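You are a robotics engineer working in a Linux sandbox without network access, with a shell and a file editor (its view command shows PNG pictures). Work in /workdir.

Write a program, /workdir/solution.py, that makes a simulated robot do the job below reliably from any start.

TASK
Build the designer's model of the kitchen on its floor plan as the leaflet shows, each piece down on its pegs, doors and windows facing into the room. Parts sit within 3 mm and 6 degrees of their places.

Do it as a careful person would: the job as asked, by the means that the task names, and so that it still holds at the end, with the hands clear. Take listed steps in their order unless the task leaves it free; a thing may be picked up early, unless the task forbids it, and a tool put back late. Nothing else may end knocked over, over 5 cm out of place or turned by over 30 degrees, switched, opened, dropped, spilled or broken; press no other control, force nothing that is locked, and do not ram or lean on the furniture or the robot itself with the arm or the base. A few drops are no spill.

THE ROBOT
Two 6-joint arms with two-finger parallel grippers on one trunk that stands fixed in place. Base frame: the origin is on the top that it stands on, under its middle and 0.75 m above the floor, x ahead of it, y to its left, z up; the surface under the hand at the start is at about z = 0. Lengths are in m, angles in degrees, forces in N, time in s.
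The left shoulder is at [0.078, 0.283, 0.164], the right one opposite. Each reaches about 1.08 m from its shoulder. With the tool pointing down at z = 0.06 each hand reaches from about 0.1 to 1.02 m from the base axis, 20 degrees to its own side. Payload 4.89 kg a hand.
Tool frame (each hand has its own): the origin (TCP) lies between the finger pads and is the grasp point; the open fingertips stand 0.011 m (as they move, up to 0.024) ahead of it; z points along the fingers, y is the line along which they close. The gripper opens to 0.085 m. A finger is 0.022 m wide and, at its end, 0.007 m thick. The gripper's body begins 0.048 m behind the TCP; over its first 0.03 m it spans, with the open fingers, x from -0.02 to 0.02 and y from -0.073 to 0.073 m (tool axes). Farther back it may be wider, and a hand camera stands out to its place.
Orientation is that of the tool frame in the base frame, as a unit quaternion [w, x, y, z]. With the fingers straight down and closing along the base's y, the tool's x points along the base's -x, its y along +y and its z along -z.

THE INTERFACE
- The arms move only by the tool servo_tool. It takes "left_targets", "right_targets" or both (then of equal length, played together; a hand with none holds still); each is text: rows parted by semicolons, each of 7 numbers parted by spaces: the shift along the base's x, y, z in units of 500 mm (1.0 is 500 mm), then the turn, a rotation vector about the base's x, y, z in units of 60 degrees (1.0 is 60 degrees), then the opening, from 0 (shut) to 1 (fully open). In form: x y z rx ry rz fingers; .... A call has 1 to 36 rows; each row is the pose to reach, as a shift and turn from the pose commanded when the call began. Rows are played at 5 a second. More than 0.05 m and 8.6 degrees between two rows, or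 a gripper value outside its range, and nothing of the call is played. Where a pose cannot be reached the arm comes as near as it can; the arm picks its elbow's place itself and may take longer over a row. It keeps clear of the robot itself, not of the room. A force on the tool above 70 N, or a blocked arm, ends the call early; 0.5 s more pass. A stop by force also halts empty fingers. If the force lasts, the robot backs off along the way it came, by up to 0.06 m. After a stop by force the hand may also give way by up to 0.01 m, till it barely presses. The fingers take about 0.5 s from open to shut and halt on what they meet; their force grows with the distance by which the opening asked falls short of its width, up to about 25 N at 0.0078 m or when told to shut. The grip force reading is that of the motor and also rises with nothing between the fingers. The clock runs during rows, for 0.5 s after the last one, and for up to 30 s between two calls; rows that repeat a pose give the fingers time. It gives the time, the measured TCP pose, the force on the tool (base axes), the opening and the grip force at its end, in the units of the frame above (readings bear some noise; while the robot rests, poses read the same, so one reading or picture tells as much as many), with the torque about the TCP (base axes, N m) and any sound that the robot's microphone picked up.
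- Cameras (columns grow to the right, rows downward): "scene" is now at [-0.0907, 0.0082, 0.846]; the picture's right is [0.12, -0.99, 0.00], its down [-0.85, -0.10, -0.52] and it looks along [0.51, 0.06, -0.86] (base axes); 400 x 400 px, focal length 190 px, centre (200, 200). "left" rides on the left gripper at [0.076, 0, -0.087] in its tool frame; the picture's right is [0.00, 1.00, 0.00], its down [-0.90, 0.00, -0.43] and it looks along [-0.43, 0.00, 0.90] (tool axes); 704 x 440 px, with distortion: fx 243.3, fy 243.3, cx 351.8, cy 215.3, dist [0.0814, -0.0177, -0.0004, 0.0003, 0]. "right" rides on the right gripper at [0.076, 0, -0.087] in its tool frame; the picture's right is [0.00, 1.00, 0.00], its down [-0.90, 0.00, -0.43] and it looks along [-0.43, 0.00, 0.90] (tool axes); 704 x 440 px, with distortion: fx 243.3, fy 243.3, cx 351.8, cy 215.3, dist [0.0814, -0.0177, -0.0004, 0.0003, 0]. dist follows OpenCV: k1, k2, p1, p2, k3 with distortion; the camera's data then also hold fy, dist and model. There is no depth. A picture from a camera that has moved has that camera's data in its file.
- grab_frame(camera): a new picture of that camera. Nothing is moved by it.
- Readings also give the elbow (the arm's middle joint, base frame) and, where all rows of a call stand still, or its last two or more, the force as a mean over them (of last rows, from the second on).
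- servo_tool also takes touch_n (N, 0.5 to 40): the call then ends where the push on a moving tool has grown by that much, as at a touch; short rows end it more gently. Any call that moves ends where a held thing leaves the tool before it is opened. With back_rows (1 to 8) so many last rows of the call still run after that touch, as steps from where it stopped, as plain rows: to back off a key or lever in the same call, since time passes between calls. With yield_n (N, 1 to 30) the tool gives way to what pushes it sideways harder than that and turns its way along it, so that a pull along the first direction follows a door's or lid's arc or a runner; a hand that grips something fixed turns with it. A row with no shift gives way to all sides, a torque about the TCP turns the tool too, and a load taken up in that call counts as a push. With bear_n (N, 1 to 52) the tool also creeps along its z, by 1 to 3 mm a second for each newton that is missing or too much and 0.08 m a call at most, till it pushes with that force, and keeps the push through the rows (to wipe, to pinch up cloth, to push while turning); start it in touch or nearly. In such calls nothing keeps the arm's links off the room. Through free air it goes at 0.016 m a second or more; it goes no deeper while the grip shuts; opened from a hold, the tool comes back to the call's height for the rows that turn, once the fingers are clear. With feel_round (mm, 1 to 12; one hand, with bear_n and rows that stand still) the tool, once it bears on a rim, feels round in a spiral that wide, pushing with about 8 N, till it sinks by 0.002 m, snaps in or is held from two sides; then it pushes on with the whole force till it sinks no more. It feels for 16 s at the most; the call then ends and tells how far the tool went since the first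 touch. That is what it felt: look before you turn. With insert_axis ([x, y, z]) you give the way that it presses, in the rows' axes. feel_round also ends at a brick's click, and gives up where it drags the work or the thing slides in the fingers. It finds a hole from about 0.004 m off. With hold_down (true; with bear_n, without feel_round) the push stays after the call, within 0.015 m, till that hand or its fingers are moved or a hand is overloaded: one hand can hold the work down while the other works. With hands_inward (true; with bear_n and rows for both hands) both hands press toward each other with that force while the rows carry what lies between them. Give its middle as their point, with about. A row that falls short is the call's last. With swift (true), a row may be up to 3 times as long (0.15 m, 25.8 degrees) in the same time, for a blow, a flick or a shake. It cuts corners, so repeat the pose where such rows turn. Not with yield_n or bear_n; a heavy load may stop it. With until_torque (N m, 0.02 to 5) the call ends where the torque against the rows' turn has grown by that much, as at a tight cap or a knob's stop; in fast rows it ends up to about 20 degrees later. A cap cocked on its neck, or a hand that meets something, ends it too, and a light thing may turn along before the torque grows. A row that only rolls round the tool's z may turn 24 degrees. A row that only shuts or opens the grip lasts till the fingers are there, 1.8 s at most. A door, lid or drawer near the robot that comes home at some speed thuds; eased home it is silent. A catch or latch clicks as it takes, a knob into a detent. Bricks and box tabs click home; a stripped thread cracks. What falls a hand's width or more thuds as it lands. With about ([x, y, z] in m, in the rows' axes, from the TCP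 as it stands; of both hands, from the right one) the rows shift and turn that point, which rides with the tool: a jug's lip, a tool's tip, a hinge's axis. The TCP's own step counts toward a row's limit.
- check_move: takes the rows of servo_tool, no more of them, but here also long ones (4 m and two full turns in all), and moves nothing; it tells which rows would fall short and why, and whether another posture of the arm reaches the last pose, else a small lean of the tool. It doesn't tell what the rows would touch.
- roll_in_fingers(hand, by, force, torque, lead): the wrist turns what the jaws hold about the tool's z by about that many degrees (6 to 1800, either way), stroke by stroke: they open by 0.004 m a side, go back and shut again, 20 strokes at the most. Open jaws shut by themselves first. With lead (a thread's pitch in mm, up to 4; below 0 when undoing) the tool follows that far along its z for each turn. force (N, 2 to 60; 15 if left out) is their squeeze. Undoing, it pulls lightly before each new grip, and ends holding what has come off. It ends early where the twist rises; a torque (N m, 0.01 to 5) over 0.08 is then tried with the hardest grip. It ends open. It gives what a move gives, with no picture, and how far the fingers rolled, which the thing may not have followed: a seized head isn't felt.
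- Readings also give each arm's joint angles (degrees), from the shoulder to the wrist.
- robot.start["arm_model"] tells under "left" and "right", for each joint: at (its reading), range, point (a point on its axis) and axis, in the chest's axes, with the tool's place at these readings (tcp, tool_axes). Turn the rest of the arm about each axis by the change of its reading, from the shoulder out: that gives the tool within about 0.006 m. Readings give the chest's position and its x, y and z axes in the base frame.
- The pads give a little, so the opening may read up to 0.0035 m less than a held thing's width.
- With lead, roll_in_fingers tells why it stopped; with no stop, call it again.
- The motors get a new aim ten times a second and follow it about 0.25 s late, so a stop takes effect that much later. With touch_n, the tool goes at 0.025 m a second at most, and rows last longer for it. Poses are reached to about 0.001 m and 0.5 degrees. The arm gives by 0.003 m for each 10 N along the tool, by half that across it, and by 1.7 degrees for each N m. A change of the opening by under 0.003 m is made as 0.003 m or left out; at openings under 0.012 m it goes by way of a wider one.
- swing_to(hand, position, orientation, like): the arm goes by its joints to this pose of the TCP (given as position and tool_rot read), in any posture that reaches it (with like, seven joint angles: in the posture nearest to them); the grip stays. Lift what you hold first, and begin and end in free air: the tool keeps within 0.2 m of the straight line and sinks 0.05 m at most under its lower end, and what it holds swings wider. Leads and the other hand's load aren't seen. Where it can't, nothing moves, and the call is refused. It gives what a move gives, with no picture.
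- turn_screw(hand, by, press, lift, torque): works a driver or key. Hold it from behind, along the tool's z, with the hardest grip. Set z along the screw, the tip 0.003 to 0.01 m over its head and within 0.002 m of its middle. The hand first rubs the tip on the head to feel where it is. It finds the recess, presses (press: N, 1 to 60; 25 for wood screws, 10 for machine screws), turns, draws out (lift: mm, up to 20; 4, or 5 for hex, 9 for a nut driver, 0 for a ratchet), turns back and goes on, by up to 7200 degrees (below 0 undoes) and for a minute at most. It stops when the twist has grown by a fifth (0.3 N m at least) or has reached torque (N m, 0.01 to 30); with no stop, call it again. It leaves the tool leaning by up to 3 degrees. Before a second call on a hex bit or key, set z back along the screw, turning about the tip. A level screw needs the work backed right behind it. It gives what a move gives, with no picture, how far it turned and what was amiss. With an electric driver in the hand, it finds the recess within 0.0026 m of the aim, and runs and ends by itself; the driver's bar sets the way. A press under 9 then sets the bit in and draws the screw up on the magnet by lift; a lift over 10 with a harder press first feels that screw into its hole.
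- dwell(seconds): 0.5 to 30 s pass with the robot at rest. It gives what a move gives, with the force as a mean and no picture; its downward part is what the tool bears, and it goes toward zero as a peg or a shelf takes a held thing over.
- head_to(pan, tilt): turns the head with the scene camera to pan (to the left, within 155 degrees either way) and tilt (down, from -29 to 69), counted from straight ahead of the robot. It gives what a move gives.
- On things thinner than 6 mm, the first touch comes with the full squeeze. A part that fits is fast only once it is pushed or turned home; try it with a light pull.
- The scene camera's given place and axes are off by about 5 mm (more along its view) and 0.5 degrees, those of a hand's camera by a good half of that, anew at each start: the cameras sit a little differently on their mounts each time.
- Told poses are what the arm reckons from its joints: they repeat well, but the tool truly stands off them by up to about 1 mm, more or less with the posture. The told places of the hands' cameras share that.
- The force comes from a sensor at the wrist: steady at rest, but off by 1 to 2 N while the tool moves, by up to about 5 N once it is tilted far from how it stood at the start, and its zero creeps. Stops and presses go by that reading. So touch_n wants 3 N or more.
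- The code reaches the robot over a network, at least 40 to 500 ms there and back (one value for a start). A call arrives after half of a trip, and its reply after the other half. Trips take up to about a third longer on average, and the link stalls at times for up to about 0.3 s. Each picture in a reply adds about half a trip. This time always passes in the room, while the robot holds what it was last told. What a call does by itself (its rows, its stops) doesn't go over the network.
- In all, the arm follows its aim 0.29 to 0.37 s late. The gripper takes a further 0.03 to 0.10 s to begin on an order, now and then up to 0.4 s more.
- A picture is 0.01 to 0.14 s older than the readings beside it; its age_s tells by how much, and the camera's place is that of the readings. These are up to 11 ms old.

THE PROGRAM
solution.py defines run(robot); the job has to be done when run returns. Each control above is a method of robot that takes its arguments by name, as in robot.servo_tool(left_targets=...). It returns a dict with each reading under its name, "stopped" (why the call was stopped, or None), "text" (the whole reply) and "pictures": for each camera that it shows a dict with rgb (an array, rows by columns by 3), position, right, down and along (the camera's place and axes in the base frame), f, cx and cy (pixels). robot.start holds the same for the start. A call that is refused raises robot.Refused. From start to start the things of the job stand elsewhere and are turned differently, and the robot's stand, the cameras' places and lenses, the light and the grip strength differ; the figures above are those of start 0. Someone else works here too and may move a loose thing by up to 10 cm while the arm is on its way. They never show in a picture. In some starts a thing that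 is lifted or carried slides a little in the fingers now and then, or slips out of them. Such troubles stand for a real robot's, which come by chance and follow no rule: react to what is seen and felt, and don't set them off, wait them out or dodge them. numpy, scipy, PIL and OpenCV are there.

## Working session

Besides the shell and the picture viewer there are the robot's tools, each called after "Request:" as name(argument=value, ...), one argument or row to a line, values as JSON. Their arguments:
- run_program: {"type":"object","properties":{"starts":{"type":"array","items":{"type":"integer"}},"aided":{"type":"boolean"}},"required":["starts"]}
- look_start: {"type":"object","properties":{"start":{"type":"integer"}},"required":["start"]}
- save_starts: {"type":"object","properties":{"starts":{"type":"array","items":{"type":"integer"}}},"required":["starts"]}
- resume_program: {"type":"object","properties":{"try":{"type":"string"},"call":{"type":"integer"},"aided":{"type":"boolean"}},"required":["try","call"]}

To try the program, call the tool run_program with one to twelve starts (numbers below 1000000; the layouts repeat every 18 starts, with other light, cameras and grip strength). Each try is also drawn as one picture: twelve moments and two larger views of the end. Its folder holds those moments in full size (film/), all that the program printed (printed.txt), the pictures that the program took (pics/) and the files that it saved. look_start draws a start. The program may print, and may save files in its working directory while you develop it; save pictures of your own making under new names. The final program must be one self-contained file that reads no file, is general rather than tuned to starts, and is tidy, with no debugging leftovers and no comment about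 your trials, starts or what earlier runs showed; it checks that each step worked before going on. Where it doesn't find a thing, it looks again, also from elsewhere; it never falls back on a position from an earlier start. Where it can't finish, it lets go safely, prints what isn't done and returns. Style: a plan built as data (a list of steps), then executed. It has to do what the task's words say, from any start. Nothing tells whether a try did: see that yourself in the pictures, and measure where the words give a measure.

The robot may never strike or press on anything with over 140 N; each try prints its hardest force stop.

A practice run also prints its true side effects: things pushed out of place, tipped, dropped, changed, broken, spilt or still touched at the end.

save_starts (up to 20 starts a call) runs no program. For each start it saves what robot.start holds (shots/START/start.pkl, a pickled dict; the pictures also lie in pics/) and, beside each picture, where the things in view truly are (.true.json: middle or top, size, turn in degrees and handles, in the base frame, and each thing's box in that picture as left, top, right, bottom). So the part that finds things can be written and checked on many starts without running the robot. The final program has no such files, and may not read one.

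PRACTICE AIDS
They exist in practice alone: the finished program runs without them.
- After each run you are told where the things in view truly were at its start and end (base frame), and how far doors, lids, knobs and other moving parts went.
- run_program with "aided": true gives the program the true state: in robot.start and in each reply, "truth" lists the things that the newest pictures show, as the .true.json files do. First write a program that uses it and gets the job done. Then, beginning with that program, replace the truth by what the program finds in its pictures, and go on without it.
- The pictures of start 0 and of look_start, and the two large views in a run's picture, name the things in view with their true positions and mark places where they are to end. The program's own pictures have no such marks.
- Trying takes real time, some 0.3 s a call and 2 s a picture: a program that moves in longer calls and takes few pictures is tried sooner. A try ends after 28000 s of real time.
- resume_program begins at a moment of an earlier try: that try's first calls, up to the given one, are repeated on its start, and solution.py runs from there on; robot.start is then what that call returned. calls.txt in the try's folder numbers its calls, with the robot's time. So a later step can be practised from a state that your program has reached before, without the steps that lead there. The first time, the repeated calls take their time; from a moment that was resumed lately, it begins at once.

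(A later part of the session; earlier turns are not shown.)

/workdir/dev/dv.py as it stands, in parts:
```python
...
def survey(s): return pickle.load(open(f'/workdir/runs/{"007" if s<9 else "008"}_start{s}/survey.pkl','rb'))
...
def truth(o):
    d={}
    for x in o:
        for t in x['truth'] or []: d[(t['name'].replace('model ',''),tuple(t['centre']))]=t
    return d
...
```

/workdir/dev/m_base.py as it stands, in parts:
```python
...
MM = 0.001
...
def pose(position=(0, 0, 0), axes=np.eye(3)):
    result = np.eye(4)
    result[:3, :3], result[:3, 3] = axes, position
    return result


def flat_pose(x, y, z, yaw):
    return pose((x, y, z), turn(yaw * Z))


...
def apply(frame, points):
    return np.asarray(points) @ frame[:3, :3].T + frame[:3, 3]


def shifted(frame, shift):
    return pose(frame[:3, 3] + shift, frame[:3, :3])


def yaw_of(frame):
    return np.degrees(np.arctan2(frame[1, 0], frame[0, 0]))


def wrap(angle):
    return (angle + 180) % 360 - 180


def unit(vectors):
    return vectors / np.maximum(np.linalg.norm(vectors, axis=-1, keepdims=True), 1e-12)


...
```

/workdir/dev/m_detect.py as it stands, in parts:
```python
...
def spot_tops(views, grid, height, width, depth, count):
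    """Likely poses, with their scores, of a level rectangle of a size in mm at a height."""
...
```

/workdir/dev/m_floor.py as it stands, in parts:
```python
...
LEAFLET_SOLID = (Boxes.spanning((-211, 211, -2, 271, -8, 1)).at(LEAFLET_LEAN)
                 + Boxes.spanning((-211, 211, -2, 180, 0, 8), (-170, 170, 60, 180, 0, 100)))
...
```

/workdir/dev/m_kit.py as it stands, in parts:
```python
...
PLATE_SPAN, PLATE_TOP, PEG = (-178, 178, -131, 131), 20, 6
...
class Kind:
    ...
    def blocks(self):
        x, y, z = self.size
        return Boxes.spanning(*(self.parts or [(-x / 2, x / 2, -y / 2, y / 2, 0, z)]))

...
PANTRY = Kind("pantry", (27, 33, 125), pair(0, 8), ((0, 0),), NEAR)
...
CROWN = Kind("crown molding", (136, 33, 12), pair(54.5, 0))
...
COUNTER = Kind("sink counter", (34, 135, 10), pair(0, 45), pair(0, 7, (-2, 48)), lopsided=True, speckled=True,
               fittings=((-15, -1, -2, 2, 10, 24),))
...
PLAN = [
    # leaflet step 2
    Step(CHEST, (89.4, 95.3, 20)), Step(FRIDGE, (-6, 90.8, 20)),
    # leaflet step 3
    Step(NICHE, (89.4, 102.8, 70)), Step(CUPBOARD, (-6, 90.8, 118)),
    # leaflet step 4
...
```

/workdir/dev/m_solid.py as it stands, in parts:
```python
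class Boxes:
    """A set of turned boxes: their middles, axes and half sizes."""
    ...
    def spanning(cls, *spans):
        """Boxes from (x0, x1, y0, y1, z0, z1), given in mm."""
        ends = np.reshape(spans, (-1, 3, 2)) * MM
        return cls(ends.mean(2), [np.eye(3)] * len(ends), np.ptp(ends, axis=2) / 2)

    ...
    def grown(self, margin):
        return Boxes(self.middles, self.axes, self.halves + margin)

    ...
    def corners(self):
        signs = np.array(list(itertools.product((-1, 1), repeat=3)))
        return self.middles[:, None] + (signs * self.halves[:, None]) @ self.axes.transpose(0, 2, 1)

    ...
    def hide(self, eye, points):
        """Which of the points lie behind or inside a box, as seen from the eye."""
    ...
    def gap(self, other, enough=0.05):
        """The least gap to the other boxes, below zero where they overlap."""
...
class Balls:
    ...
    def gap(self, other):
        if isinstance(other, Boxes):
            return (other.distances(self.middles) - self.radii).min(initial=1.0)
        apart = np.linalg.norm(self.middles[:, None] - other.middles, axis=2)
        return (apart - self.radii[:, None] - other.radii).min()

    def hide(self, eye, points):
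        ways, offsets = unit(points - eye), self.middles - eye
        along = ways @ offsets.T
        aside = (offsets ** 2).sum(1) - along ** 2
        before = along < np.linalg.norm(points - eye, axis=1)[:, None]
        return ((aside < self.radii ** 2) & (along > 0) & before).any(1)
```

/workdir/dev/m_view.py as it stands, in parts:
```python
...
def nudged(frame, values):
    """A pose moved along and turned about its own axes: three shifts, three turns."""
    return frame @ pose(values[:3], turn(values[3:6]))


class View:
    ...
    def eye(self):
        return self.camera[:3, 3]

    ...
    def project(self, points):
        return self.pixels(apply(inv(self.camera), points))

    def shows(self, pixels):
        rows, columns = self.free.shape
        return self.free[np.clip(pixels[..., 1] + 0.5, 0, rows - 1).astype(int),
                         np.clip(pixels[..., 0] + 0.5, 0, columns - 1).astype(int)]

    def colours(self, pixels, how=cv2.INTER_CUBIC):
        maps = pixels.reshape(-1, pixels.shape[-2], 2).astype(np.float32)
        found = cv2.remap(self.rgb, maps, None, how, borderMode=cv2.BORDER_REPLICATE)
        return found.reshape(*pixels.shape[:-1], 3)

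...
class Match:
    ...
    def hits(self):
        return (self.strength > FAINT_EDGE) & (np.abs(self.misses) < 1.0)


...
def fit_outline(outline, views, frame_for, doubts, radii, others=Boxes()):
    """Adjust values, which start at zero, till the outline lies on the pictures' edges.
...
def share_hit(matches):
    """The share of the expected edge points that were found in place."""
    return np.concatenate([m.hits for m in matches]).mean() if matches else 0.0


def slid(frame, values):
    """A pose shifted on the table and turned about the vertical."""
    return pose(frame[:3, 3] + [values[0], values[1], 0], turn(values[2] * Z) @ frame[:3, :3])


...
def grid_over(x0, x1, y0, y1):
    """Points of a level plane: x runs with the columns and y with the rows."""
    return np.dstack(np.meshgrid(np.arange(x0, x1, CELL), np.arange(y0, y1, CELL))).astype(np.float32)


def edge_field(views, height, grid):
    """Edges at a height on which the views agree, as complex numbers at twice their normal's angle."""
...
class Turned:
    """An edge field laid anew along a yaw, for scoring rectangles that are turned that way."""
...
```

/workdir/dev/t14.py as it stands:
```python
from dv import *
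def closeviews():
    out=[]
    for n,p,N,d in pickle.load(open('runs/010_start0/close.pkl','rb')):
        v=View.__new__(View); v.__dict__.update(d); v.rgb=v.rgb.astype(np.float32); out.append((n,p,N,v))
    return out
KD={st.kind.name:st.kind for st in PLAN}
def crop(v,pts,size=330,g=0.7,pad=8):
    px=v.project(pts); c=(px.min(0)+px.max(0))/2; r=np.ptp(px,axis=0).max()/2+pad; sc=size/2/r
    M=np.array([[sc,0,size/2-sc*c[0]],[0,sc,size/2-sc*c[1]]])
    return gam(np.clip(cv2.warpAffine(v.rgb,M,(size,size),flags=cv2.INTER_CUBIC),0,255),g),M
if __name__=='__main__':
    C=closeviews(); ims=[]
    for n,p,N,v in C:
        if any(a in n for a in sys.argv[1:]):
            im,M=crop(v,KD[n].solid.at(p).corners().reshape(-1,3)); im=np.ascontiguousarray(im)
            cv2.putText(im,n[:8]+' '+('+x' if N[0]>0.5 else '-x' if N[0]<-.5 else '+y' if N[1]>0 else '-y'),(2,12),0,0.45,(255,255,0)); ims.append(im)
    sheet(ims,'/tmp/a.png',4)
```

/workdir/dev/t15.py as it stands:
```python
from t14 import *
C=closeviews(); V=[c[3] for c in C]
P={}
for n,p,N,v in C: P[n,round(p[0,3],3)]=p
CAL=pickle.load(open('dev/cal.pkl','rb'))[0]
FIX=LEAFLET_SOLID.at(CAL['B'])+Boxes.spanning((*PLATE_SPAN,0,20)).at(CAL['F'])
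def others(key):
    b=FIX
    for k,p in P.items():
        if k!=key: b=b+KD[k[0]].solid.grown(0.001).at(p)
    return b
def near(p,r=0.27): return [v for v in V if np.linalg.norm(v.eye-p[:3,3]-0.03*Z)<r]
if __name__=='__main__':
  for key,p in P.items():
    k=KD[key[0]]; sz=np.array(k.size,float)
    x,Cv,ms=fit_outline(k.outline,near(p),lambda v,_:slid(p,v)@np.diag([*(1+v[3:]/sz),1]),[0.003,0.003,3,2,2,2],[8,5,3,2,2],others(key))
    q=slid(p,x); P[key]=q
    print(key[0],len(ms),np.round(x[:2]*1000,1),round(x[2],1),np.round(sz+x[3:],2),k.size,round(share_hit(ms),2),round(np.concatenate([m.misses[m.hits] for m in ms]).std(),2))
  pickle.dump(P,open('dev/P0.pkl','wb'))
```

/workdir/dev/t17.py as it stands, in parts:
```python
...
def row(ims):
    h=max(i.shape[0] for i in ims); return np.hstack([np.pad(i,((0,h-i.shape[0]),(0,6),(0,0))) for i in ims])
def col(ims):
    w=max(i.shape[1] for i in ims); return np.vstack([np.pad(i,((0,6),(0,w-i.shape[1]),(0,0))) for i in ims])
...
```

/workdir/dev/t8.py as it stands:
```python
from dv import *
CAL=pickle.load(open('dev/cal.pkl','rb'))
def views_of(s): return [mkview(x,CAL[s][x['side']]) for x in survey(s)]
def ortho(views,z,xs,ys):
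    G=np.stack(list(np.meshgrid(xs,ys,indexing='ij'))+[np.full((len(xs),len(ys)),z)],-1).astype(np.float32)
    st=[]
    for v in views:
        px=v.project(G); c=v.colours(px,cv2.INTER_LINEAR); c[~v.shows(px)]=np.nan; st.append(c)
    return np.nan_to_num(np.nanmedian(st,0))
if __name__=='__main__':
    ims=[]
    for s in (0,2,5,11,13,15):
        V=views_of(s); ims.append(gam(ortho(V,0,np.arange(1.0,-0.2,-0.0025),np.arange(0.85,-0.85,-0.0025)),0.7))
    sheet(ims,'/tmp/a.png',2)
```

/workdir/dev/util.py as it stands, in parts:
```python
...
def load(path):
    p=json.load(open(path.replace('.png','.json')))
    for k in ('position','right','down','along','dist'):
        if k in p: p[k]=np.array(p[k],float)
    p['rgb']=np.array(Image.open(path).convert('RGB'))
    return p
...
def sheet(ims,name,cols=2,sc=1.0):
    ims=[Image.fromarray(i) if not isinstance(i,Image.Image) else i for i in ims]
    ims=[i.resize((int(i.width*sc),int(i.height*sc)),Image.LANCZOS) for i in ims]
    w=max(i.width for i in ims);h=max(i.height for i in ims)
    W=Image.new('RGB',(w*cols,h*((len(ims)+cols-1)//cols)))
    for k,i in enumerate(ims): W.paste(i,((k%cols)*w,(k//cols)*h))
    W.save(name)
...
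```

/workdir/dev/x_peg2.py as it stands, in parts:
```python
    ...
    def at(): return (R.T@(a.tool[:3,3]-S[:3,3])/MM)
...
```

```bash
cd /workdir
cat > dev/t21.py <<'E'
from t8 import *
KINDS=list(dict.fromkeys(st.kind for st in PLAN))
def fixed(s): return LEAFLET_SOLID.at(CAL[s]['B'])+Boxes.spanning((*PLATE_SPAN,0,20)).at(CAL[s]['F'])
if __name__=='__main__':
  for s in map(int,sys.argv[1:]):
    o=survey(s); V=views_of(s); T=truth(o); t0=time.time()
    grid=grid_over(-0.2,0.8,-0.66,0.66); res={}
    for k in KINDS:
        base=0.008 if k.racked else 0
        res[k.name]=[(sc,shifted(p,base*Z)) for sc,p in spot_tops(V,grid,k.size[2]*MM+base,*k.size[:2],30)]
    pickle.dump(res,open(f'dev/cand{s}.pkl','wb')); print(s,time.time()-t0,flush=True)
E
(OMP_NUM_THREADS=1 python dev/t21.py 0 1 2 3 4 5 6 7 8 > /tmp/l1 2>&1 &) ; OMP_NUM_THREADS=1 python dev/t21.py 9 10 11 12 13 14 15 16 17; cat /tmp/l1; python -c "
import pickle
C=pickle.load(open('/workdir/dev/cal.pkl','rb')); print(C[0]['B'])"
```

```text
9 34.74865388870239
10 33.957257986068726
11 33.34756898880005
12 33.07077765464783
13 33.36597537994385
14 34.42995762825012
15 31.249781847000122
16 30.685216665267944
17 30.509838104248047
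0 34.654810667037964
1 32.08852529525757
2 32.132697105407715
3 33.094504833221436
4 33.940048694610596
5 32.37226462364197
6 32.08775353431702
7 31.58550262451172
8 29.95262622833252
[[ 0.04086181  0.99916481  0.          0.51058062]
 [-0.99916481  0.04086181  0.          0.04096389]
 [ 0.          0.          1.          0.        ]
 [ 0.          0.          0.          1.        ]]
```

```bash
cd /workdir && cat > dev/t22.py <<'E'
from t21 import *
def near(views,p,n=7):
    c=p[:3,3]
    ok=[v for v in views if v.shows(v.project(c[None]))[0]]
    return sorted(ok,key=lambda v:np.linalg.norm(v.eye-c))[:n]
def fitp(k,p,V,others):
    x,C,ms=fit_outline(k.outline,near(V,shifted(p,k.middle)),lambda v,_:slid(p,v),[3*MM,3*MM,4],(3,2,1.5),others)
    return slid(p,x),ms
if __name__=='__main__':
  for s in map(int,sys.argv[1:]):
    o=survey(s); V=views_of(s); T=truth(o); t0=time.time(); fx=fixed(s)
    res=pickle.load(open(f'dev/cand{s}.pkl','rb')); line=[]; out={}
    for k in KINDS:
        tt=[v for kk,v in T.items() if kk[0]==k.name]
        c=[(sc,p) for sc,p in res[k.name] if k.blocks.at(p).gap(fx)>-2*MM][:12 if max(k.size)<30 else 6]
        r=[]
        for sc,p in c:
            q,ms=fitp(k,p,V,fx)
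            good=bool(tt) and min(np.linalg.norm(q[:2,3]-t['centre'][:2]) for t in tt)<0.003
            r.append((share_hit(ms),sc,good,q,sum(len(m.index) for m in ms)))
        r.sort(key=lambda a:-a[0]); out[k.name]=r
        g=[a[2] for a in r]; n=max(2+(k is PANTRY),g.index(True)+1 if any(g) else 0)
        line.append(k.name[:6]+('' if tt else '?')+':'+' '.join(('*' if a[2] else '')+'%d'%(a[0]*100) for a in r[:n]))
    print(s,round(time.time()-t0),'|'.join(line),flush=True)
E
(OMP_NUM_THREADS=1 python dev/t22.py 0 1 2 3 4 5 6 7 8 > /tmp/l1 2>&1 &) ; OMP_NUM_THREADS=1 python dev/t22.py 9 10 11 12 13 14 15 16 17; sleep 5; cat /tmp/l1
```

```text
9 3 drawer:*96 60|fridge:*86 43|beadbo:*83 47|fridge:*72 52|pantry:*88 *85 40|china :*92 55|crown :87 *86|knee w?:82 56|island:*85 49|sink u:*72 51|balust?:71 47|island:*98 57|sink c:87 *85|pedal :*91 54|microw:*90 66|arch:*94 50|hutch :*83 60|patio :*91 59|window?:84 50
10 3 drawer:*91 46|fridge:*75 40|beadbo:*65 52|fridge:*68 45|pantry:*94 *89 27|china :*79 58|crown :*79 74|knee w?:88 65|island:*78 53|sink u:*72 51|balust?:70 34|island:*91 47|sink c:*85 78|pedal :*88 44|microw?:64 56|arch:*75 37|hutch :*73 47|patio :*93 59|window?:54 52
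11 3 drawer:*92 60|fridge:*92 44|beadbo:*97 54|fridge:*93 48|pantry:*90 *77 37|china :*87 49|crown :87 70|knee w?:92 56|island:*89 63|sink u:*81 63|balust?:74 47|island:*94 54|sink c:*93 75|pedal :*96 42|microw:*86 58|arch:*88 43|hutch :*89 56|patio :*92 47|window?:46 44
12 3 drawer:*85 59|fridge:*84 43|beadbo:*80 52|fridge:*86 54|pantry:*83 *80 37|china :*69 48|crown :75 70 66 55 *54|knee w?:79 56|island:*86 64|sink u:*78 49|balust?:68 63|island:*92 60|sink c:*80 71|pedal :*74 55|microw:*70 69|arch:*94 62|hutch :*83 65|patio ?:85 50|window?:77 43
13 3 drawer:*88 65|fridge:*95 41|beadbo:*91 54|fridge:*94 47|pantry:*97 *91 23|china :*90 51|crown :*86 84|knee w:*91 57|island:*84 65|sink u:*77 65|balust?:72 53|island:*95 62|sink c:*89 80|pedal :*92 41|microw:*86 69|arch:*85 55|hutch :*84 56|patio :*88 40|window:*58 43
14 3 drawer:*89 57|fridge:*82 38|beadbo:*78 33|fridge:*83 36|pantry:*92 *85 18|china :*75 40|crown :*73 60|knee w?:86 44|island:*65 45|sink u:*66 36|balust?:65 44|island:*87 57|sink c:71 *70|pedal :*84 0|microw:*79 48|arch:*82 50|hutch :*74 37|patio :*91 48|window:*66 59
15 3 drawer:56 52 *51|fridge:*88 43|beadbo:*88 53|fridge:*84 47|pantry:*89 *83 39|china :*73 48|crown :77 70 *68|knee w?:87 49|island:*82 60|sink u:*76 46|balust?:72 46|island:*93 66|sink c:*85 77|pedal :*82 46|microw:*92 54|arch:*95 53|hutch :*82 59|patio :*79 51|window?:65 58
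16 3 drawer:77 52|fridge:*78 36|beadbo:*74 50|fridge:*75 49|pantry:*63 *55 30|china :*61 44|crown :74 *69|knee w?:61 45|island:*67 56|sink u:*70 56|balust?:64 40|island:*80 53|sink c:*82 64|pedal :*82 50|microw:*78 72|arch:*90 55|hutch :*74 60|patio :*72 55|window?:57 49
17 3 drawer:*91 69|fridge:*87 41|beadbo:*87 39|fridge:*91 49|pantry:*91 *88 31|china :*82 47|crown :77 *71|knee w?:91 69|island:*92 47|sink u:*80 61|balust?:69 50|island:*91 71|sink c:*84 71|pedal :*94 58|microw:*91 66|arch:*92 55|hutch :*79 52|patio ?:86 54|window?:74 54
0 3 drawer:*74 61|fridge:*77 46|beadbo:*77 45|fridge:*72 46|pantry:*90 *80 26|china :*71 45|crown :*78 70|knee w?:89 51|island:*76 56|sink u:*77 48|balust?:71 42|island:*78 60|sink c:*77 67|pedal :*94 46|microw:76 46|arch:*83 41|hutch :*64 46|patio ?:86 54|window?:56 40
1 3 drawer:*84 68|fridge:*86 44|beadbo:*86 54|fridge:*74 52|pantry:*87 *86 28|china :*78 51|crown :*85 84|knee w?:90 60|island:*89 70|sink u:*80 62|balust?:72 47|island:*94 57|sink c:85 *82|pedal :*94 28|microw:*95 57|arch:*92 56|hutch :*81 58|patio :*89 55|window?:75 44
2 3 drawer:*88 65|fridge:*90 43|beadbo:*92 51|fridge:*96 55|pantry:*87 27 27|china :*85 65|crown :*79 77|knee w?:93 50|island:*92 53|sink u:*80 61|balust?:75 72|island:*93 63|sink c:*83 72|pedal :*87 47|microw:*77 64|arch:*95 54|hutch :*83 68|patio :*80 51|window?:77 63
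3 3 drawer:*83 46|fridge:*80 46|beadbo:*75 52|fridge:*80 51|pantry:*84 *83 37|china :*73 44|crown :77 65 *63|knee w?:79 49|island:*83 63|sink u:*78 38|balust?:66 43|island:*81 67|sink c:*86 67|pedal :*76 42|microw:*75 52|arch:*90 59|hutch :*77 62|patio :*85 57|window?:66 48
4 3 drawer:*84 55|fridge:*93 47|beadbo:100 *84|fridge:*92 45|pantry:*87 *80 55|china :*82 51|crown :74 *68|knee w?:89 46|island:*79 55|sink u:*80 46|balust?:62 54|island:*92 79|sink c:*76 64|pedal :*82 41|microw:*87 66|arch:*90 40|hutch :*82 58|patio :*80 50|window?:71 46
5 4 drawer:*81 65|fridge:*73 43|beadbo:*85 50|fridge:*68 45|pantry:*79 25 22|china :*82 41|crown :73 68|knee w?:84 48|island:*68 52|sink u:*64 40|balust?:66 37|island:*81 55|sink c:*79 78|pedal :*61 40|microw:*83 57|arch:*75 33|hutch :*80 45|patio :*82 52|window:*49 42
6 3 drawer:*89 67|fridge:*86 34|beadbo:*93 51|fridge:*80 52|pantry:*91 *91 20|china :*85 42|crown :86 80 *79|knee w?:94 53|island:*85 64|sink u:*78 63|balust?:70 55|island:*91 73|sink c:*88 78|pedal :*91 68|microw:*89 53|arch:*95 55|hutch :*88 58|patio ?:95 50|window?:70 49
7 3 drawer:*88 57|fridge:*92 39|beadbo:*86 52|fridge:*89 47|pantry:*88 *85 37|china :*81 41|crown :*81 78|knee w?:91 61|island:*94 69|sink u:*79 63|balust?:64 47|island:*86 57|sink c:*81 81|pedal :*93 50|microw:*88 54|arch:*95 57|hutch :*83 62|patio :*87 59|window?:85 43
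8 3 drawer:*91 59|fridge:*90 48|beadbo:*90 50|fridge:*84 53|pantry:*87 *77 35|china :*78 44|crown :*83 80|knee w?:89 57|island:*86 66|sink u:*77 50|balust?:60 52|island:*80 50|sink c:*83 82|pedal :*95 50|microw:*76 62|arch:*92 57|hutch :*83 61|patio :*94 57|window?:82 55
```

```bash
cd /workdir && cat > dev/m_detect.py <<'E'


# ----------------------------------------------------------------------------
# Finding the pieces
# ----------------------------------------------------------------------------

SURE_SHARE, LEAST_SHARE = 0.7, 0.58


@dataclass(eq=False)
class Piece:
    kind: Kind
    pose: np.ndarray
    share: float = 0.0       # how much of its outline the pictures bore out
    faced: bool = False      # whether its pose is known to be the right one of those that look alike

    @property
    def solid(self):
        return self.kind.solid.at(self.pose)

    @property
    def middle(self):
        return apply(self.pose, self.kind.middle)

    @property
    def upright(self):
        return self.pose[2, 2] > 0.9

    def overlaps(self, solid):
        return self.kind.blocks.at(self.pose).gap(solid) < -2.5 * MM


def solid_of(pieces):
    return sum((piece.solid for piece in pieces), Boxes())


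def spot_tops(views, grid, height, width, depth, count):
    """Likely poses of a level rectangle of a size in mm at a height."""
    edges, found = edge_field(views, height, grid), []
    for yaw in np.arange(0, 180, 2 if max(width, depth) > 100 else 4):
        laid = Turned(edges, grid, yaw)
        sides = laid.sides(-width / 2, width / 2, -depth / 2, depth / 2)
        scores = sum(sides) / 8 + functools.reduce(np.minimum, sides) / 2
        rows, columns = np.nonzero((scores > 0.08) & (scores == cv2.dilate(scores, np.ones((5, 5)))))
        for k in np.argsort(-scores[rows, columns])[:count]:
            found.append((scores[rows[k], columns[k]], laid.place(rows[k], columns[k])))
    kept = []
    for _, place in sorted(found, key=lambda item: -item[0]):
        if len(kept) < count and all(np.linalg.norm(place[:2, 3] - other[:2, 3]) > 8 * MM for other in kept):
            kept.append(place)
    return kept


def guesses(kind, views, grid, level, attitude=np.eye(3), count=30):
    """Where a piece of a kind may be, resting in an attitude on a level."""
    width, depth, height = np.abs(attitude @ kind.size)
    resting = pose((level + height * MM / 2) * Z, attitude) @ pose(-kind.middle)
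    return [Piece(kind, place @ resting) for place in spot_tops(views, grid, level + height * MM, width, depth, count)]


def nearest_views(views, point, count):
    showing = [view for view in views if view.shows(view.project(point[None]))[0]]
    return sorted(showing, key=lambda view: np.linalg.norm(view.eye - point))[:count]


def face_picture(piece, normal, view, others, scale=2.0):
    """A face's inner part as a view shows it, in log brightness, and which of it shows."""
    half = np.multiply(piece.kind.size, MM / 2)
    up = Y if normal[2] else Z
    right = np.cross(up, normal)
    across, along = (np.arange(-1, 1, MM / scale / (abs(way @ half) - 2 * MM)) * (abs(way @ half) - 2 * MM)
                     for way in (right, up))
    points = apply(piece.pose, piece.kind.middle + normal * half + across[:, None] * right + along[:, None, None] * up)
    pixels = view.project(points)
    hidden = others.grown(2 * MM).hide(view.eye, points[::4, ::4].reshape(-1, 3)).reshape(points[::4, ::4].shape[:2])
    hidden = np.kron(hidden, np.ones((4, 4), bool))[:len(along), :len(across)]
    return np.log(np.maximum(view.colours(pixels).mean(2), 0) + 12), view.shows(pixels) & ~hidden


def is_speckled(piece, views, others):
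    spreads = []
    for view in nearest_views(views, piece.middle, 3):
        level, shown = face_picture(piece, Z * np.sign(piece.pose[2, 2] + 0.5), view, others)
        if shown.mean() > 0.3:
            spreads.append(np.median(np.abs(level - cv2.GaussianBlur(level, (0, 0), 8))[shown]))
    return np.median(spreads) if spreads else 0


def fit_loose(piece, views, others):
    """Shift and turn a piece to where the views show it, and rate the fit."""
    start, near = piece.pose, nearest_views(views, piece.middle, 7)
    values, _, matches = fit_outline(piece.kind.outline, near, lambda v, _: slid(start, v),
                                     [3 * MM, 3 * MM, 4], (3, 2, 1.5), others)
    piece.pose = slid(start, values)
    piece.share = sum(m.hits.sum() for m in matches) / (sum(len(m.index) for m in matches) + 12)


def choose_pieces(candidates, wanted, views, known):
    """The candidates that fit best and don't overlap, one for each wanted kind."""
    candidates, chosen = [piece for piece in candidates if not piece.overlaps(known)], []
    for _ in range(3):
        for piece in candidates:
            others = known + solid_of(other for other in chosen if not piece.overlaps(other.solid))
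            fit_loose(piece, views, others)
            piece.sp = is_speckled(piece, views, others) if piece.kind in (CROWN, COUNTER) else 0
            if piece.kind in (CROWN, COUNTER) and (piece.sp > 0.04) != piece.kind.speckled:
                piece.share *= 0.5
        candidates = sorted((piece for piece in candidates if piece.share > 0.4), key=lambda piece: -piece.share)
        chosen, open_kinds = [], list(wanted)
        for piece in candidates:
            if piece.share > LEAST_SHARE and piece.kind in open_kinds and not piece.overlaps(solid_of(chosen)):
                chosen.append(piece)
                open_kinds.remove(piece.kind)
    return chosen
E
cat > dev/t22.py <<'E'
from t21 import *
if __name__=='__main__':
  for s in map(int,sys.argv[1:]):
    o=survey(s); V=views_of(s); T=truth(o); t0=time.time(); fx=fixed(s)
    res=pickle.load(open(f'dev/cand{s}.pkl','rb')); line=[]; out={}
    C=[]
    for k in KINDS: C+=[q for q in (Piece(k,p) for sc,p in res[k.name]) if not q.overlaps(fx)][:14]
    ch=choose_pieces(C,[st.kind for st in PLAN],V,fx)
    for k in KINDS:
        tt=[v for kk,v in T.items() if kk[0]==k.name]
        good=lambda q:bool(tt) and min(np.linalg.norm(q.pose[:2,3]-t['centre'][:2]) for t in tt)<0.003
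        mine=[q for q in ch if q.kind is k]; rest=sorted([q for q in C if q.kind is k and q not in ch and not q.overlaps(solid_of(ch))],key=lambda q:-q.share)[:1]
        line.append(k.name[:4]+':'+' '.join(('' if good(q) or not tt else '!')+'%d'%(q.share*100)+('(%.3f)'%q.sp if q.sp else '') for q in mine)+('MISS' if len(mine)<1+(k is PANTRY) else '')+''.join('/%s%d'%('*' if good(q) else '',q.share*100) for q in rest if q.share>0.45))
    pickle.dump([(q.kind.name,q.pose) for q in ch],open(f'dev/found{s}.pkl','wb'))
    print(s,round(time.time()-t0),'|'.join(line),flush=True)
E
(OMP_NUM_THREADS=1 python dev/t22.py 0 1 2 3 4 5 6 7 8 > /tmp/l1 2>&1 &) ; OMP_NUM_THREADS=1 python dev/t22.py 9 10 11 12 13 14 15 16 17; sleep 8; cat /tmp/l1
```

```text
9 22 draw:94/46|frid:86/49|bead:82/52|frid:74/49|pant:86 84|chin:91|crow:86(0.004)/47|knee:81|isla:84/58|sink:71/50|balu:73/54|isla:96/57|sink:84(0.059)|peda:83/47|micr:88/63|arch:94|hutc:91/59|pati:90/65|wind:95/67
10 19 draw:90/45|frid:78|bead:77/51|frid:74|pant:91 89|chin:78/49|crow:80(0.004)/51|knee:87|isla:77|sink:72|balu:70|isla:89/45|sink:85(0.061)|peda:85|micr:65/48|arch:74|hutc:76|pati:92/57|wind:94
11 22 draw:92/53|frid:91/48|bead:96/56|frid:91/46|pant:90 80/66|chin:87/50|crow:MISS/54|knee:90/45|isla:88|sink:80|balu:74|isla:93/69|sink:92(0.073)|peda:90|micr:83/56|arch:87/65|hutc:91/65|pati:93/49|wind:94/69
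12 23 draw:83/49|frid:83|bead:79/49|frid:86/52|pant:81 77/57|chin:68/49|crow:63(0.004)/55|knee:82|isla:86|sink:77/48|balu:66/49|isla:91/52|sink:80(0.073)|peda:83/50|micr:73/67|arch:93/51|hutc:92/53|pati:85/62|wind:84/56
13 24 draw:87/50|frid:94|bead:89/53|frid:92/48|pant:95 91|chin:88/55|crow:85(0.004)/48|knee:94/50|isla:84|sink:76|balu:73|isla:95/61|sink:88(0.058)|peda:89|micr:83/55|arch:84/55|hutc:87/47|pati:87/49|wind:95/45
14 13 draw:88|frid:81|bead:81|frid:81|pant:89 83|chin:74|crow:72(0.002)/59|knee:86|isla:64|sink:66|balu:65|isla:86/47|sink:MISS|peda:81|micr:82/54|arch:82/45|hutc:81|pati:90|wind:85
15 21 draw:82/47|frid:86/45|bead:87/51|frid:85/46|pant:90 81/51|chin:70/48|crow:80(0.003)|knee:86|isla:79|sink:72|balu:72/51|isla:93/57|sink:84(0.056)|peda:79|micr:89/58|arch:94/45|hutc:89/56|pati:79/61|wind:90
16 19 draw:!74/47|frid:77|bead:73/48|frid:74/46|pant:75 65/53|chin:60/45|crow:70(0.005)/50|knee:63|isla:66|sink:69|balu:63/46|isla:79/51|sink:81(0.056)|peda:78/48|micr:76/65|arch:89/54|hutc:88/60|pati:71/54|wind:MISS/57
17 21 draw:90|frid:86/50|bead:86|frid:89/56|pant:93 87/57|chin:78/48|crow:70(0.005)/47|knee:90|isla:91|sink:81|balu:72/45|isla:90/58|sink:83(0.060)/51|peda:91/56|micr:89/57|arch:92|hutc:91|pati:86/59|wind:91/60
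0 17 draw:73/47|frid:77/45|bead:76/53|frid:69|pant:88 79/57|chin:69/47|crow:77(0.004)/50|knee:88|isla:75|sink:76/47|balu:71/48|isla:77/66|sink:78(0.055)|peda:89|micr:!73/45|arch:82|hutc:73/46|pati:88/67|wind:83/55
1 23 draw:83/49|frid:85|bead:85/52|frid:81/49|pant:86 85|chin:77/53|crow:82(0.003)|knee:92|isla:85|sink:79/45|balu:74/45|isla:93/58|sink:82(0.067)/48|peda:89|micr:92/52|arch:91/54|hutc:94|pati:91/61|wind:97/65
2 25 draw:90/48|frid:89/47|bead:90/53|frid:95/47|pant:88MISS|chin:84/50|crow:78(0.008)/52|knee:92|isla:92/51|sink:80|balu:74/54|isla:92/61|sink:86(0.058)|peda:83|micr:77/59|arch:94/47|hutc:95/69|pati:79/64|wind:93/66
3 18 draw:82/47|frid:82/49|bead:75|frid:80/48|pant:82 79|chin:73|crow:62(0.003)/50|knee:83|isla:83/47|sink:77|balu:69/45|isla:80/67|sink:83(0.066)|peda:79|micr:83/62|arch:90/56|hutc:84/48|pati:86/69|wind:85/56
4 21 draw:83/50|frid:92/56|bead:83/57|frid:90/58|pant:87 82/60|chin:81/51|crow:67(0.002)|knee:88/55|isla:78/55|sink:79|balu:62|isla:91/63|sink:75(0.054)|peda:79|micr:88/59|arch:90|hutc:88/50|pati:82/56|wind:81/57
5 18 draw:79|frid:77/45|bead:84/48|frid:70/69|pant:79MISS|chin:81/45|crow:!68(0.003)/65|knee:83/45|isla:67/55|sink:66|balu:68|isla:81/53|sink:78(0.047)|peda:68|micr:81/57|arch:74|hutc:77|pati:81|wind:78
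6 22 draw:88/45|frid:85|bead:92/54|frid:86/53|pant:93 90|chin:84|crow:78(0.003)|knee:92/68|isla:84|sink:77|balu:73/58|isla:90/52|sink:88(0.063)|peda:88/52|micr:91/48|arch:94|hutc:95/46|pati:94/60|wind:96/66
7 23 draw:87/49|frid:91|bead:85/56|frid:88/45|pant:87 86/51|chin:81/50|crow:80(0.005)|knee:90|isla:93|sink:77/45|balu:64/53|isla:85/70|sink:81(0.081)|peda:89|micr:87/45|arch:94/49|hutc:94/56|pati:83/67|wind:90/55
8 21 draw:90/49|frid:90/52|bead:89/56|frid:84/53|pant:86 74/54|chin:76|crow:82(0.002)|knee:90|isla:84|sink:76/50|balu:59/52|isla:79/55|sink:82(0.073)/49|peda:92|micr:92/58|arch:92|hutc:94|pati:94/58|wind:92/67
```

```bash
cd /workdir && cat > dev/t23.py <<'E'
from t21 import *
KD={k.name:k for k in KINDS}
for s,n in ((0,'microwave'),(16,'drawer chest'),(5,'crown molding'),(5,'pantry'),(11,'crown molding')):
    T=truth(survey(s)); print(s,n,[(v['centre'],v.get('yaw',v.get('turn'))) for k,v in T.items() if k[0]==n],[(p[:3,3].round(3),round(yaw_of(p))) for m,p in pickle.load(open(f'dev/found{s}.pkl','rb')) if m==n])
ims=[]
for s in (5,11,16,12):
    V=views_of(s); xs,ys=np.arange(0.85,-0.2,-0.002),np.arange(0.7,-0.7,-0.002)
    im=np.ascontiguousarray(gam(ortho(V,0.02,xs,ys),0.7))
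    for m,p in pickle.load(open(f'dev/found{s}.pkl','rb')):
        c=KD[m].blocks[:1].at(p).corners()[0][[0,2,6,4]]
        cv2.polylines(im,[np.c_[(0.7-c[:,1])/0.002,(0.85-c[:,0])/0.002].round().astype(np.int32)],True,(255,0,0))
    ims.append(im)
sheet(ims,'/tmp/a.png',2)
A=np.array([p[:2,3] for s in range(18) for m,p in pickle.load(open(f'dev/found{s}.pkl','rb'))]); print(A.min(0),A.max(0))
E
python dev/t23.py
```

```text
0 microwave [([0.21, -0.347, 0.009], 34.0)] [(array([ 0.21, -0.35,  0.  ]), 33)]
16 drawer chest [([0.026, -0.217, 0.028], 140.0)] [(array([ 0.027, -0.213,  0.   ]), 140)]
5 crown molding [([0.232, -0.414, 0.006], 2.0)] [(array([ 0.234, -0.417,  0.   ]), 2)]
5 pantry [([0.61, -0.353, 0.066], -110.0), ([0.355, -0.577, 0.066], 90.0)] [(array([ 0.611, -0.353,  0.   ]), 69)]
11 crown molding [([-0.04, -0.299, 0.006], -22.0)] []
[-0.07725513 -0.55606173] [0.67160183 0.54479648]/workdir/dev/t8.py:9: RuntimeWarning: All-NaN slice encountered
  return np.nan_to_num(np.nanmedian(st,0))
```

View /tmp/a.png

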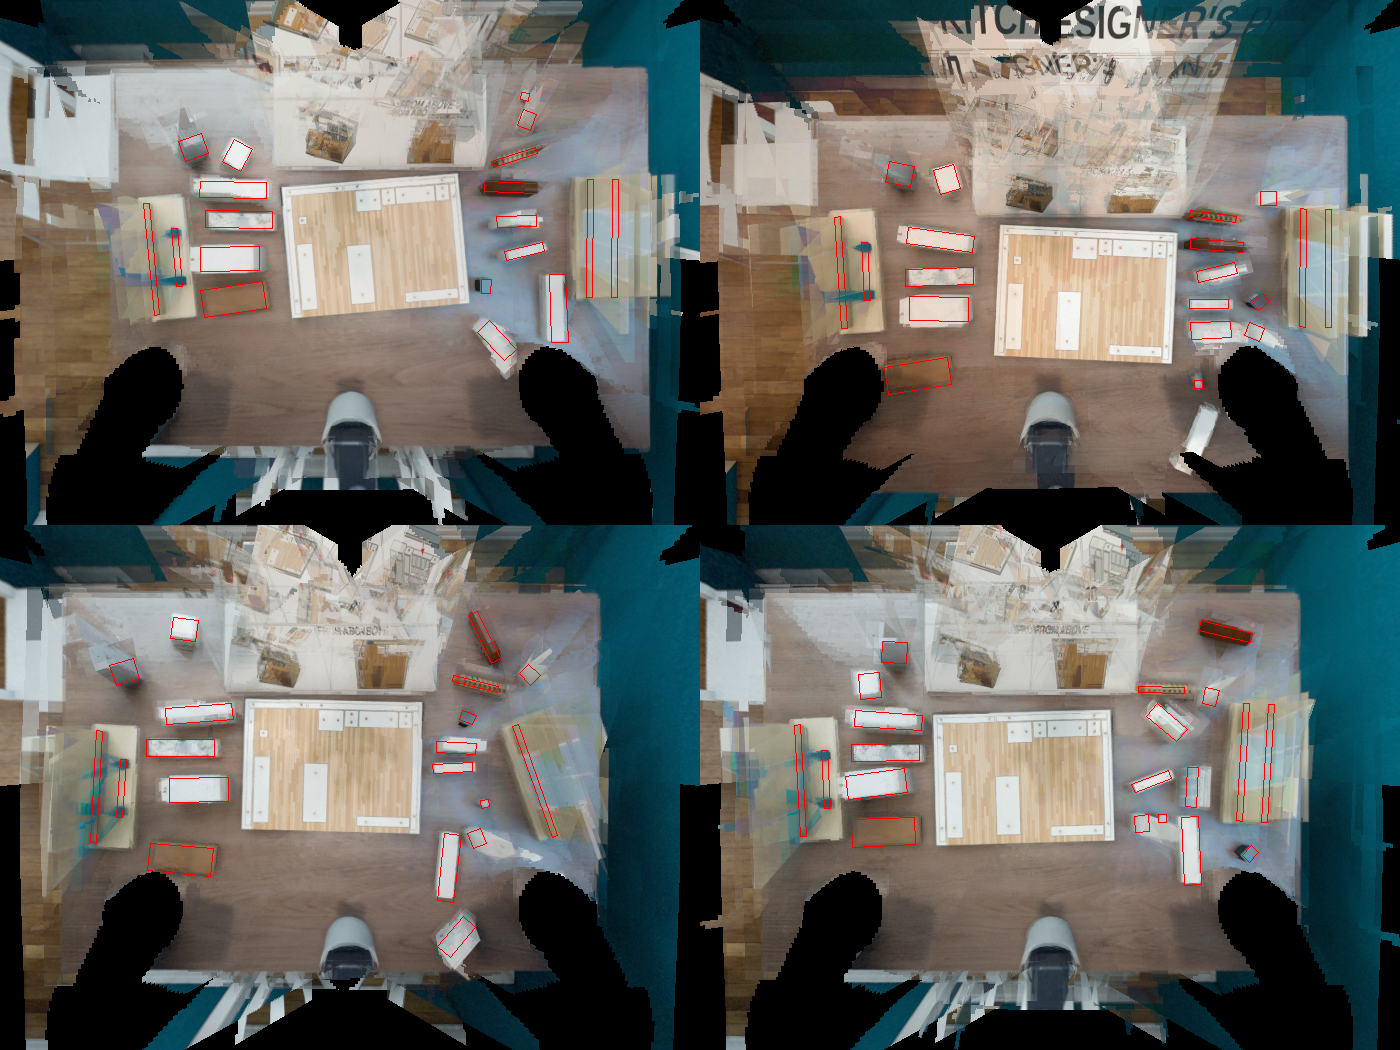

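```bash
cd /workdir && cat > dev/t24.py <<'E'
from t21 import *
from t14 import closeviews
KD={k.name:k for k in KINDS}
def face_pic(piece, normal, view, others, scale=2.0):
    half = np.multiply(piece.kind.size, MM / 2)
    up = Y if normal[2] else Z
    right = np.cross(up, normal)
    mg=max(2*MM, 0)
    across, along = (np.arange(-(abs(way @ half) - mg), abs(way @ half) - mg, MM / scale) for way in (right, up))
    points = apply(piece.pose, piece.kind.middle + normal * half + across[:, None] * right + along[:, None, None] * up)
    pixels = view.project(points)
    hidden = others.grown(3 * MM).hide(view.eye, points[::4, ::4].reshape(-1, 3)).reshape(points[::4, ::4].shape[:2])
    hidden = np.kron(hidden, np.ones((4, 4), bool))[:len(along), :len(across)]
    # px per mm
    J=np.stack([np.gradient(pixels,axis=1),np.gradient(pixels,axis=0)],-1)*scale
    area=np.abs(np.linalg.det(J)); big=np.linalg.norm(J,axis=(2,3))
    res=area/np.maximum(big,1e-6)
    inner=np.minimum((abs(right@half)-np.abs(across))[None,:],(abs(up@half)-np.abs(along))[:,None])/MM
    return np.log(np.maximum(view.colours(pixels), 0) + 12), view.shows(pixels) & ~hidden & (inner*res>2.5), res
def detail(piece,n,view,others):
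    N=piece.pose[:3,:3]@n
    if unit(view.eye-piece.middle-N*abs(n@np.array(piece.kind.size))*MM/2)@N<0.15: return None
    L,sh,res=face_pic(piece,n,view,others)
    sh=ndimage.binary_erosion(sh,np.ones((5,5)))
    if sh.mean()<0.15: return None
    w=sh.astype(np.float32)[...,None]
    out=[]
    for ax in (0,1):
        def sm(s):
            sig=[5,5,0]; sig[ax]=s
            return ndimage.gaussian_filter(L*w,sig)/np.maximum(ndimage.gaussian_filter(w,sig),1e-3)
        D=(sm(1)-sm(4)).mean(2)
        out.append(np.sqrt((D[sh]**2).mean()))
    return max(out),np.median(res[sh]),sh.mean()
def pieces_of(s):
    T=truth(survey(s)); P=[]
    for m,p in pickle.load(open(f'dev/found{s}.pkl','rb')):
        tt=[v for k,v in T.items() if k[0]==m and np.linalg.norm(p[:2,3]-v['centre'][:2])<0.006]
        yaw=tt[0]['yaw'] if tt and 'yaw' in tt[0] else tt[0]['turn'] if tt else -90 if 'wall' in m else None
        if yaw is not None and abs(wrap(yaw-yaw_of(p)))>90: p=p@flat_pose(0,0,0,180)
        P.append(Piece(KD[m],p))
    return P
if __name__=='__main__':
    import collections; R=collections.defaultdict(list)
    def go(P,V,fx,tag):
        for q in P:
            if q.kind.front is None: continue
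            oth=fx+solid_of(o for o in P if o is not q)
            for v in nearest_views(V,q.middle,9):
                st=q.pose; x,C,ms=fit_outline(q.kind.outline,[v],lambda x,_:nudged(st,x),[MM,MM,MM,.1,.1,.5],(2,1.5),oth)
                if share_hit(ms)<0.6: continue
                for sg in (1,-1):
                    d=detail(Piece(q.kind,nudged(st,x)),sg*np.array(q.kind.front,float),v,oth)
                    if d: R[q.kind.name].append((sg,*d,tag))
    for s in range(18): go(pieces_of(s),views_of(s),fixed(s),s)
    go(pieces_of(0),[c[3] for c in closeviews()],fixed(0),-1)
    pickle.dump(dict(R),open('/tmp/R.pkl','wb'))
E
time python dev/t24.py; cat > dev/t25.py <<'E'
import pickle,numpy as np,cv2
from PIL import Image
R=pickle.load(open('/tmp/R.pkl','rb')); ims=[]
for n,r in R.items():
    im=np.full((300,380,3),255,np.uint8); cv2.putText(im,n,(5,14),0,0.5,(0,0,0))
    for y in (0.001,0.002,0.005,0.01,0.02,0.05,0.1): yy=int(290-np.log10(y/0.0007)*115); cv2.line(im,(0,yy),(380,yy),(220,220,220)); cv2.putText(im,str(y),(335,yy),0,0.35,(0,0,0))
    for x in (0.25,0.5,0.75,1,1.25): cv2.line(im,(int(x*250),20),(int(x*250),300),(220,220,220))
    for sg,d,res,sh,tag in r: cv2.circle(im,(int(res*250),int(290-np.log10(d/0.0007)*115)),3 if sh>0.45 else 1,(220,0,0) if sg>0 else (0,0,220),-1)
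    ims.append(im)
while len(ims)%4: ims.append(ims[0]*0)
Image.fromarray(np.vstack([np.hstack(ims[i:i+4]) for i in range(0,len(ims),4)])).save('/tmp/a.png')
E
python dev/t25.py
```

```text
real	1m22.781s
user	1m56.384s
sys	0m6.423s
```

View /tmp/a.png

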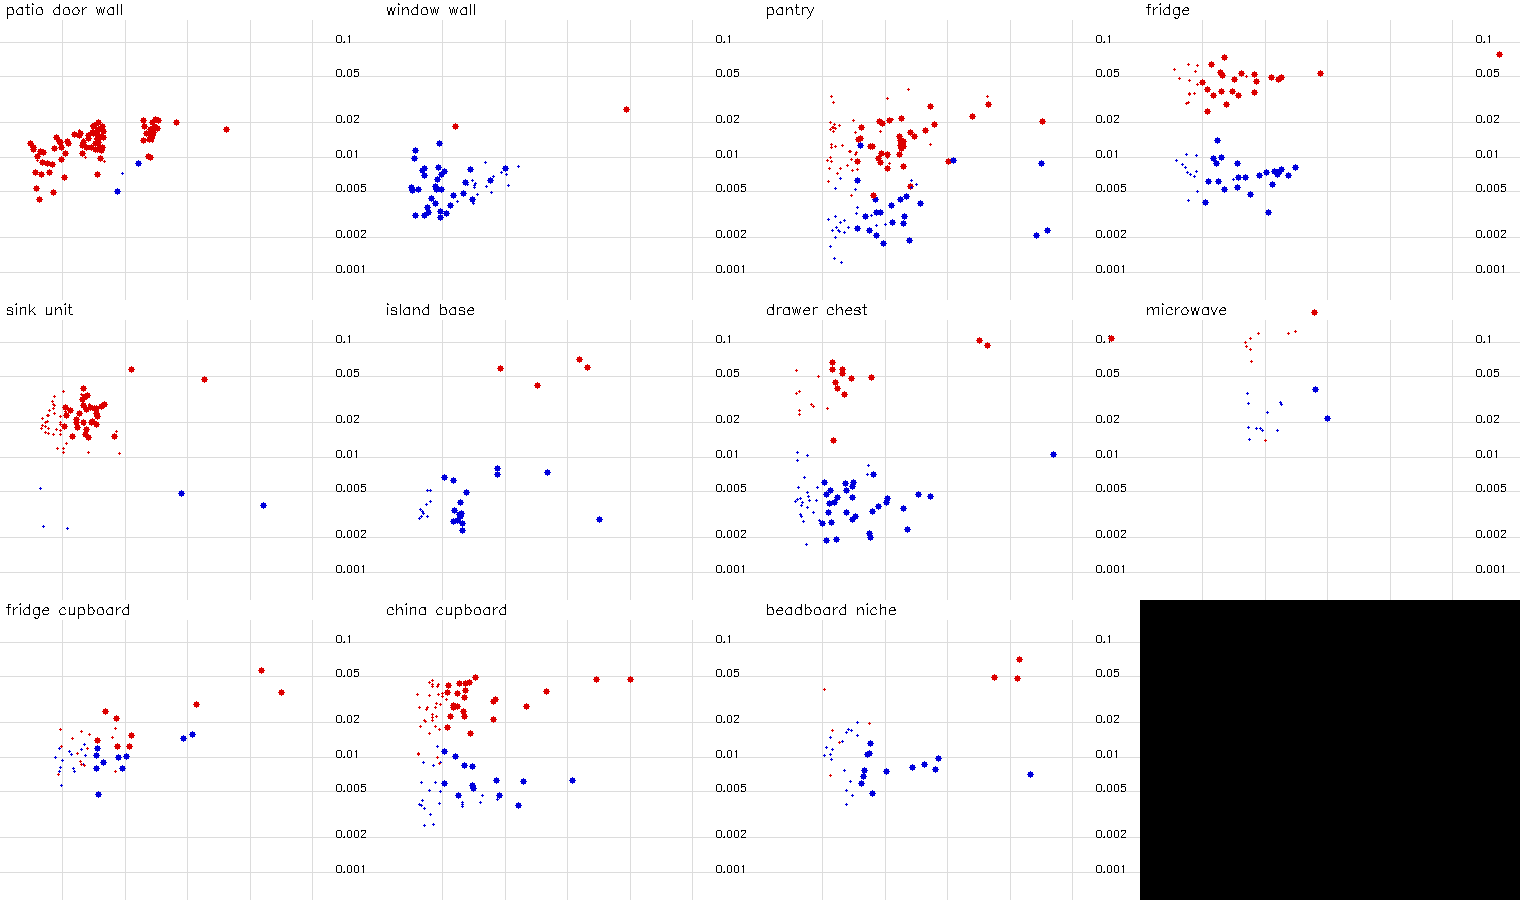

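```bash
cd /workdir && cat > dev/t26.py <<'E'
from t24 import *
def collect(P,V,fx,tag,R):
    for q in P:
        if q.kind.front is None: continue
        oth=fx+solid_of(o for o in P if o is not q)
        for v in nearest_views(V,q.middle,9):
            st=q.pose; x,C,ms=fit_outline(q.kind.outline,[v],lambda x,_:nudged(st,x),[MM,MM,MM,.1,.1,.5],(2,1.5),oth)
            if share_hit(ms)<0.6: continue
            for sg in (1,-1):
                n=sg*np.array(q.kind.front,float); p=Piece(q.kind,nudged(st,x)); N=p.pose[:3,:3]@n
                if unit(v.eye-p.middle-N*abs(n@np.array(p.kind.size))*MM/2)@N<0.15: continue
                L,sh,res=face_pic(p,n,v,oth)
                if sh.mean()>0.2: R.append((q.kind.name,sg,L.astype(np.float16),sh,float(np.median(res[sh])),tag))
R=[]
for s in range(18): collect(pieces_of(s),views_of(s),fixed(s),s,R)
collect(pieces_of(0),[c[3] for c in closeviews()],fixed(0),-1,R)
pickle.dump(R,open('dev/faces.pkl','wb'))
from t17 import row,col
rows=[]
for sg in (1,-1):
    ims=[]
    for n in dict.fromkeys(r[0] for r in R):
        for r in sorted([r for r in R if r[0]==n and r[1]==sg],key=lambda r:-r[4]*r[3].mean())[:1 if 'wall' in n else 2]:
            L=r[2].astype(np.float32); im=np.clip(150+(L-np.median(L[r[3]]))*300,0,255).astype(np.uint8); im[~r[3]]//=3; ims.append(im[::-1])
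    rows+= [row(ims[:8]),row(ims[8:])]
Image.fromarray(col(rows)).save('/tmp/a.png')
E
time python dev/t26.py 2>&1 | tail -3
```

```text
real	1m12.380s
user	1m47.403s
sys	0m4.905s
```

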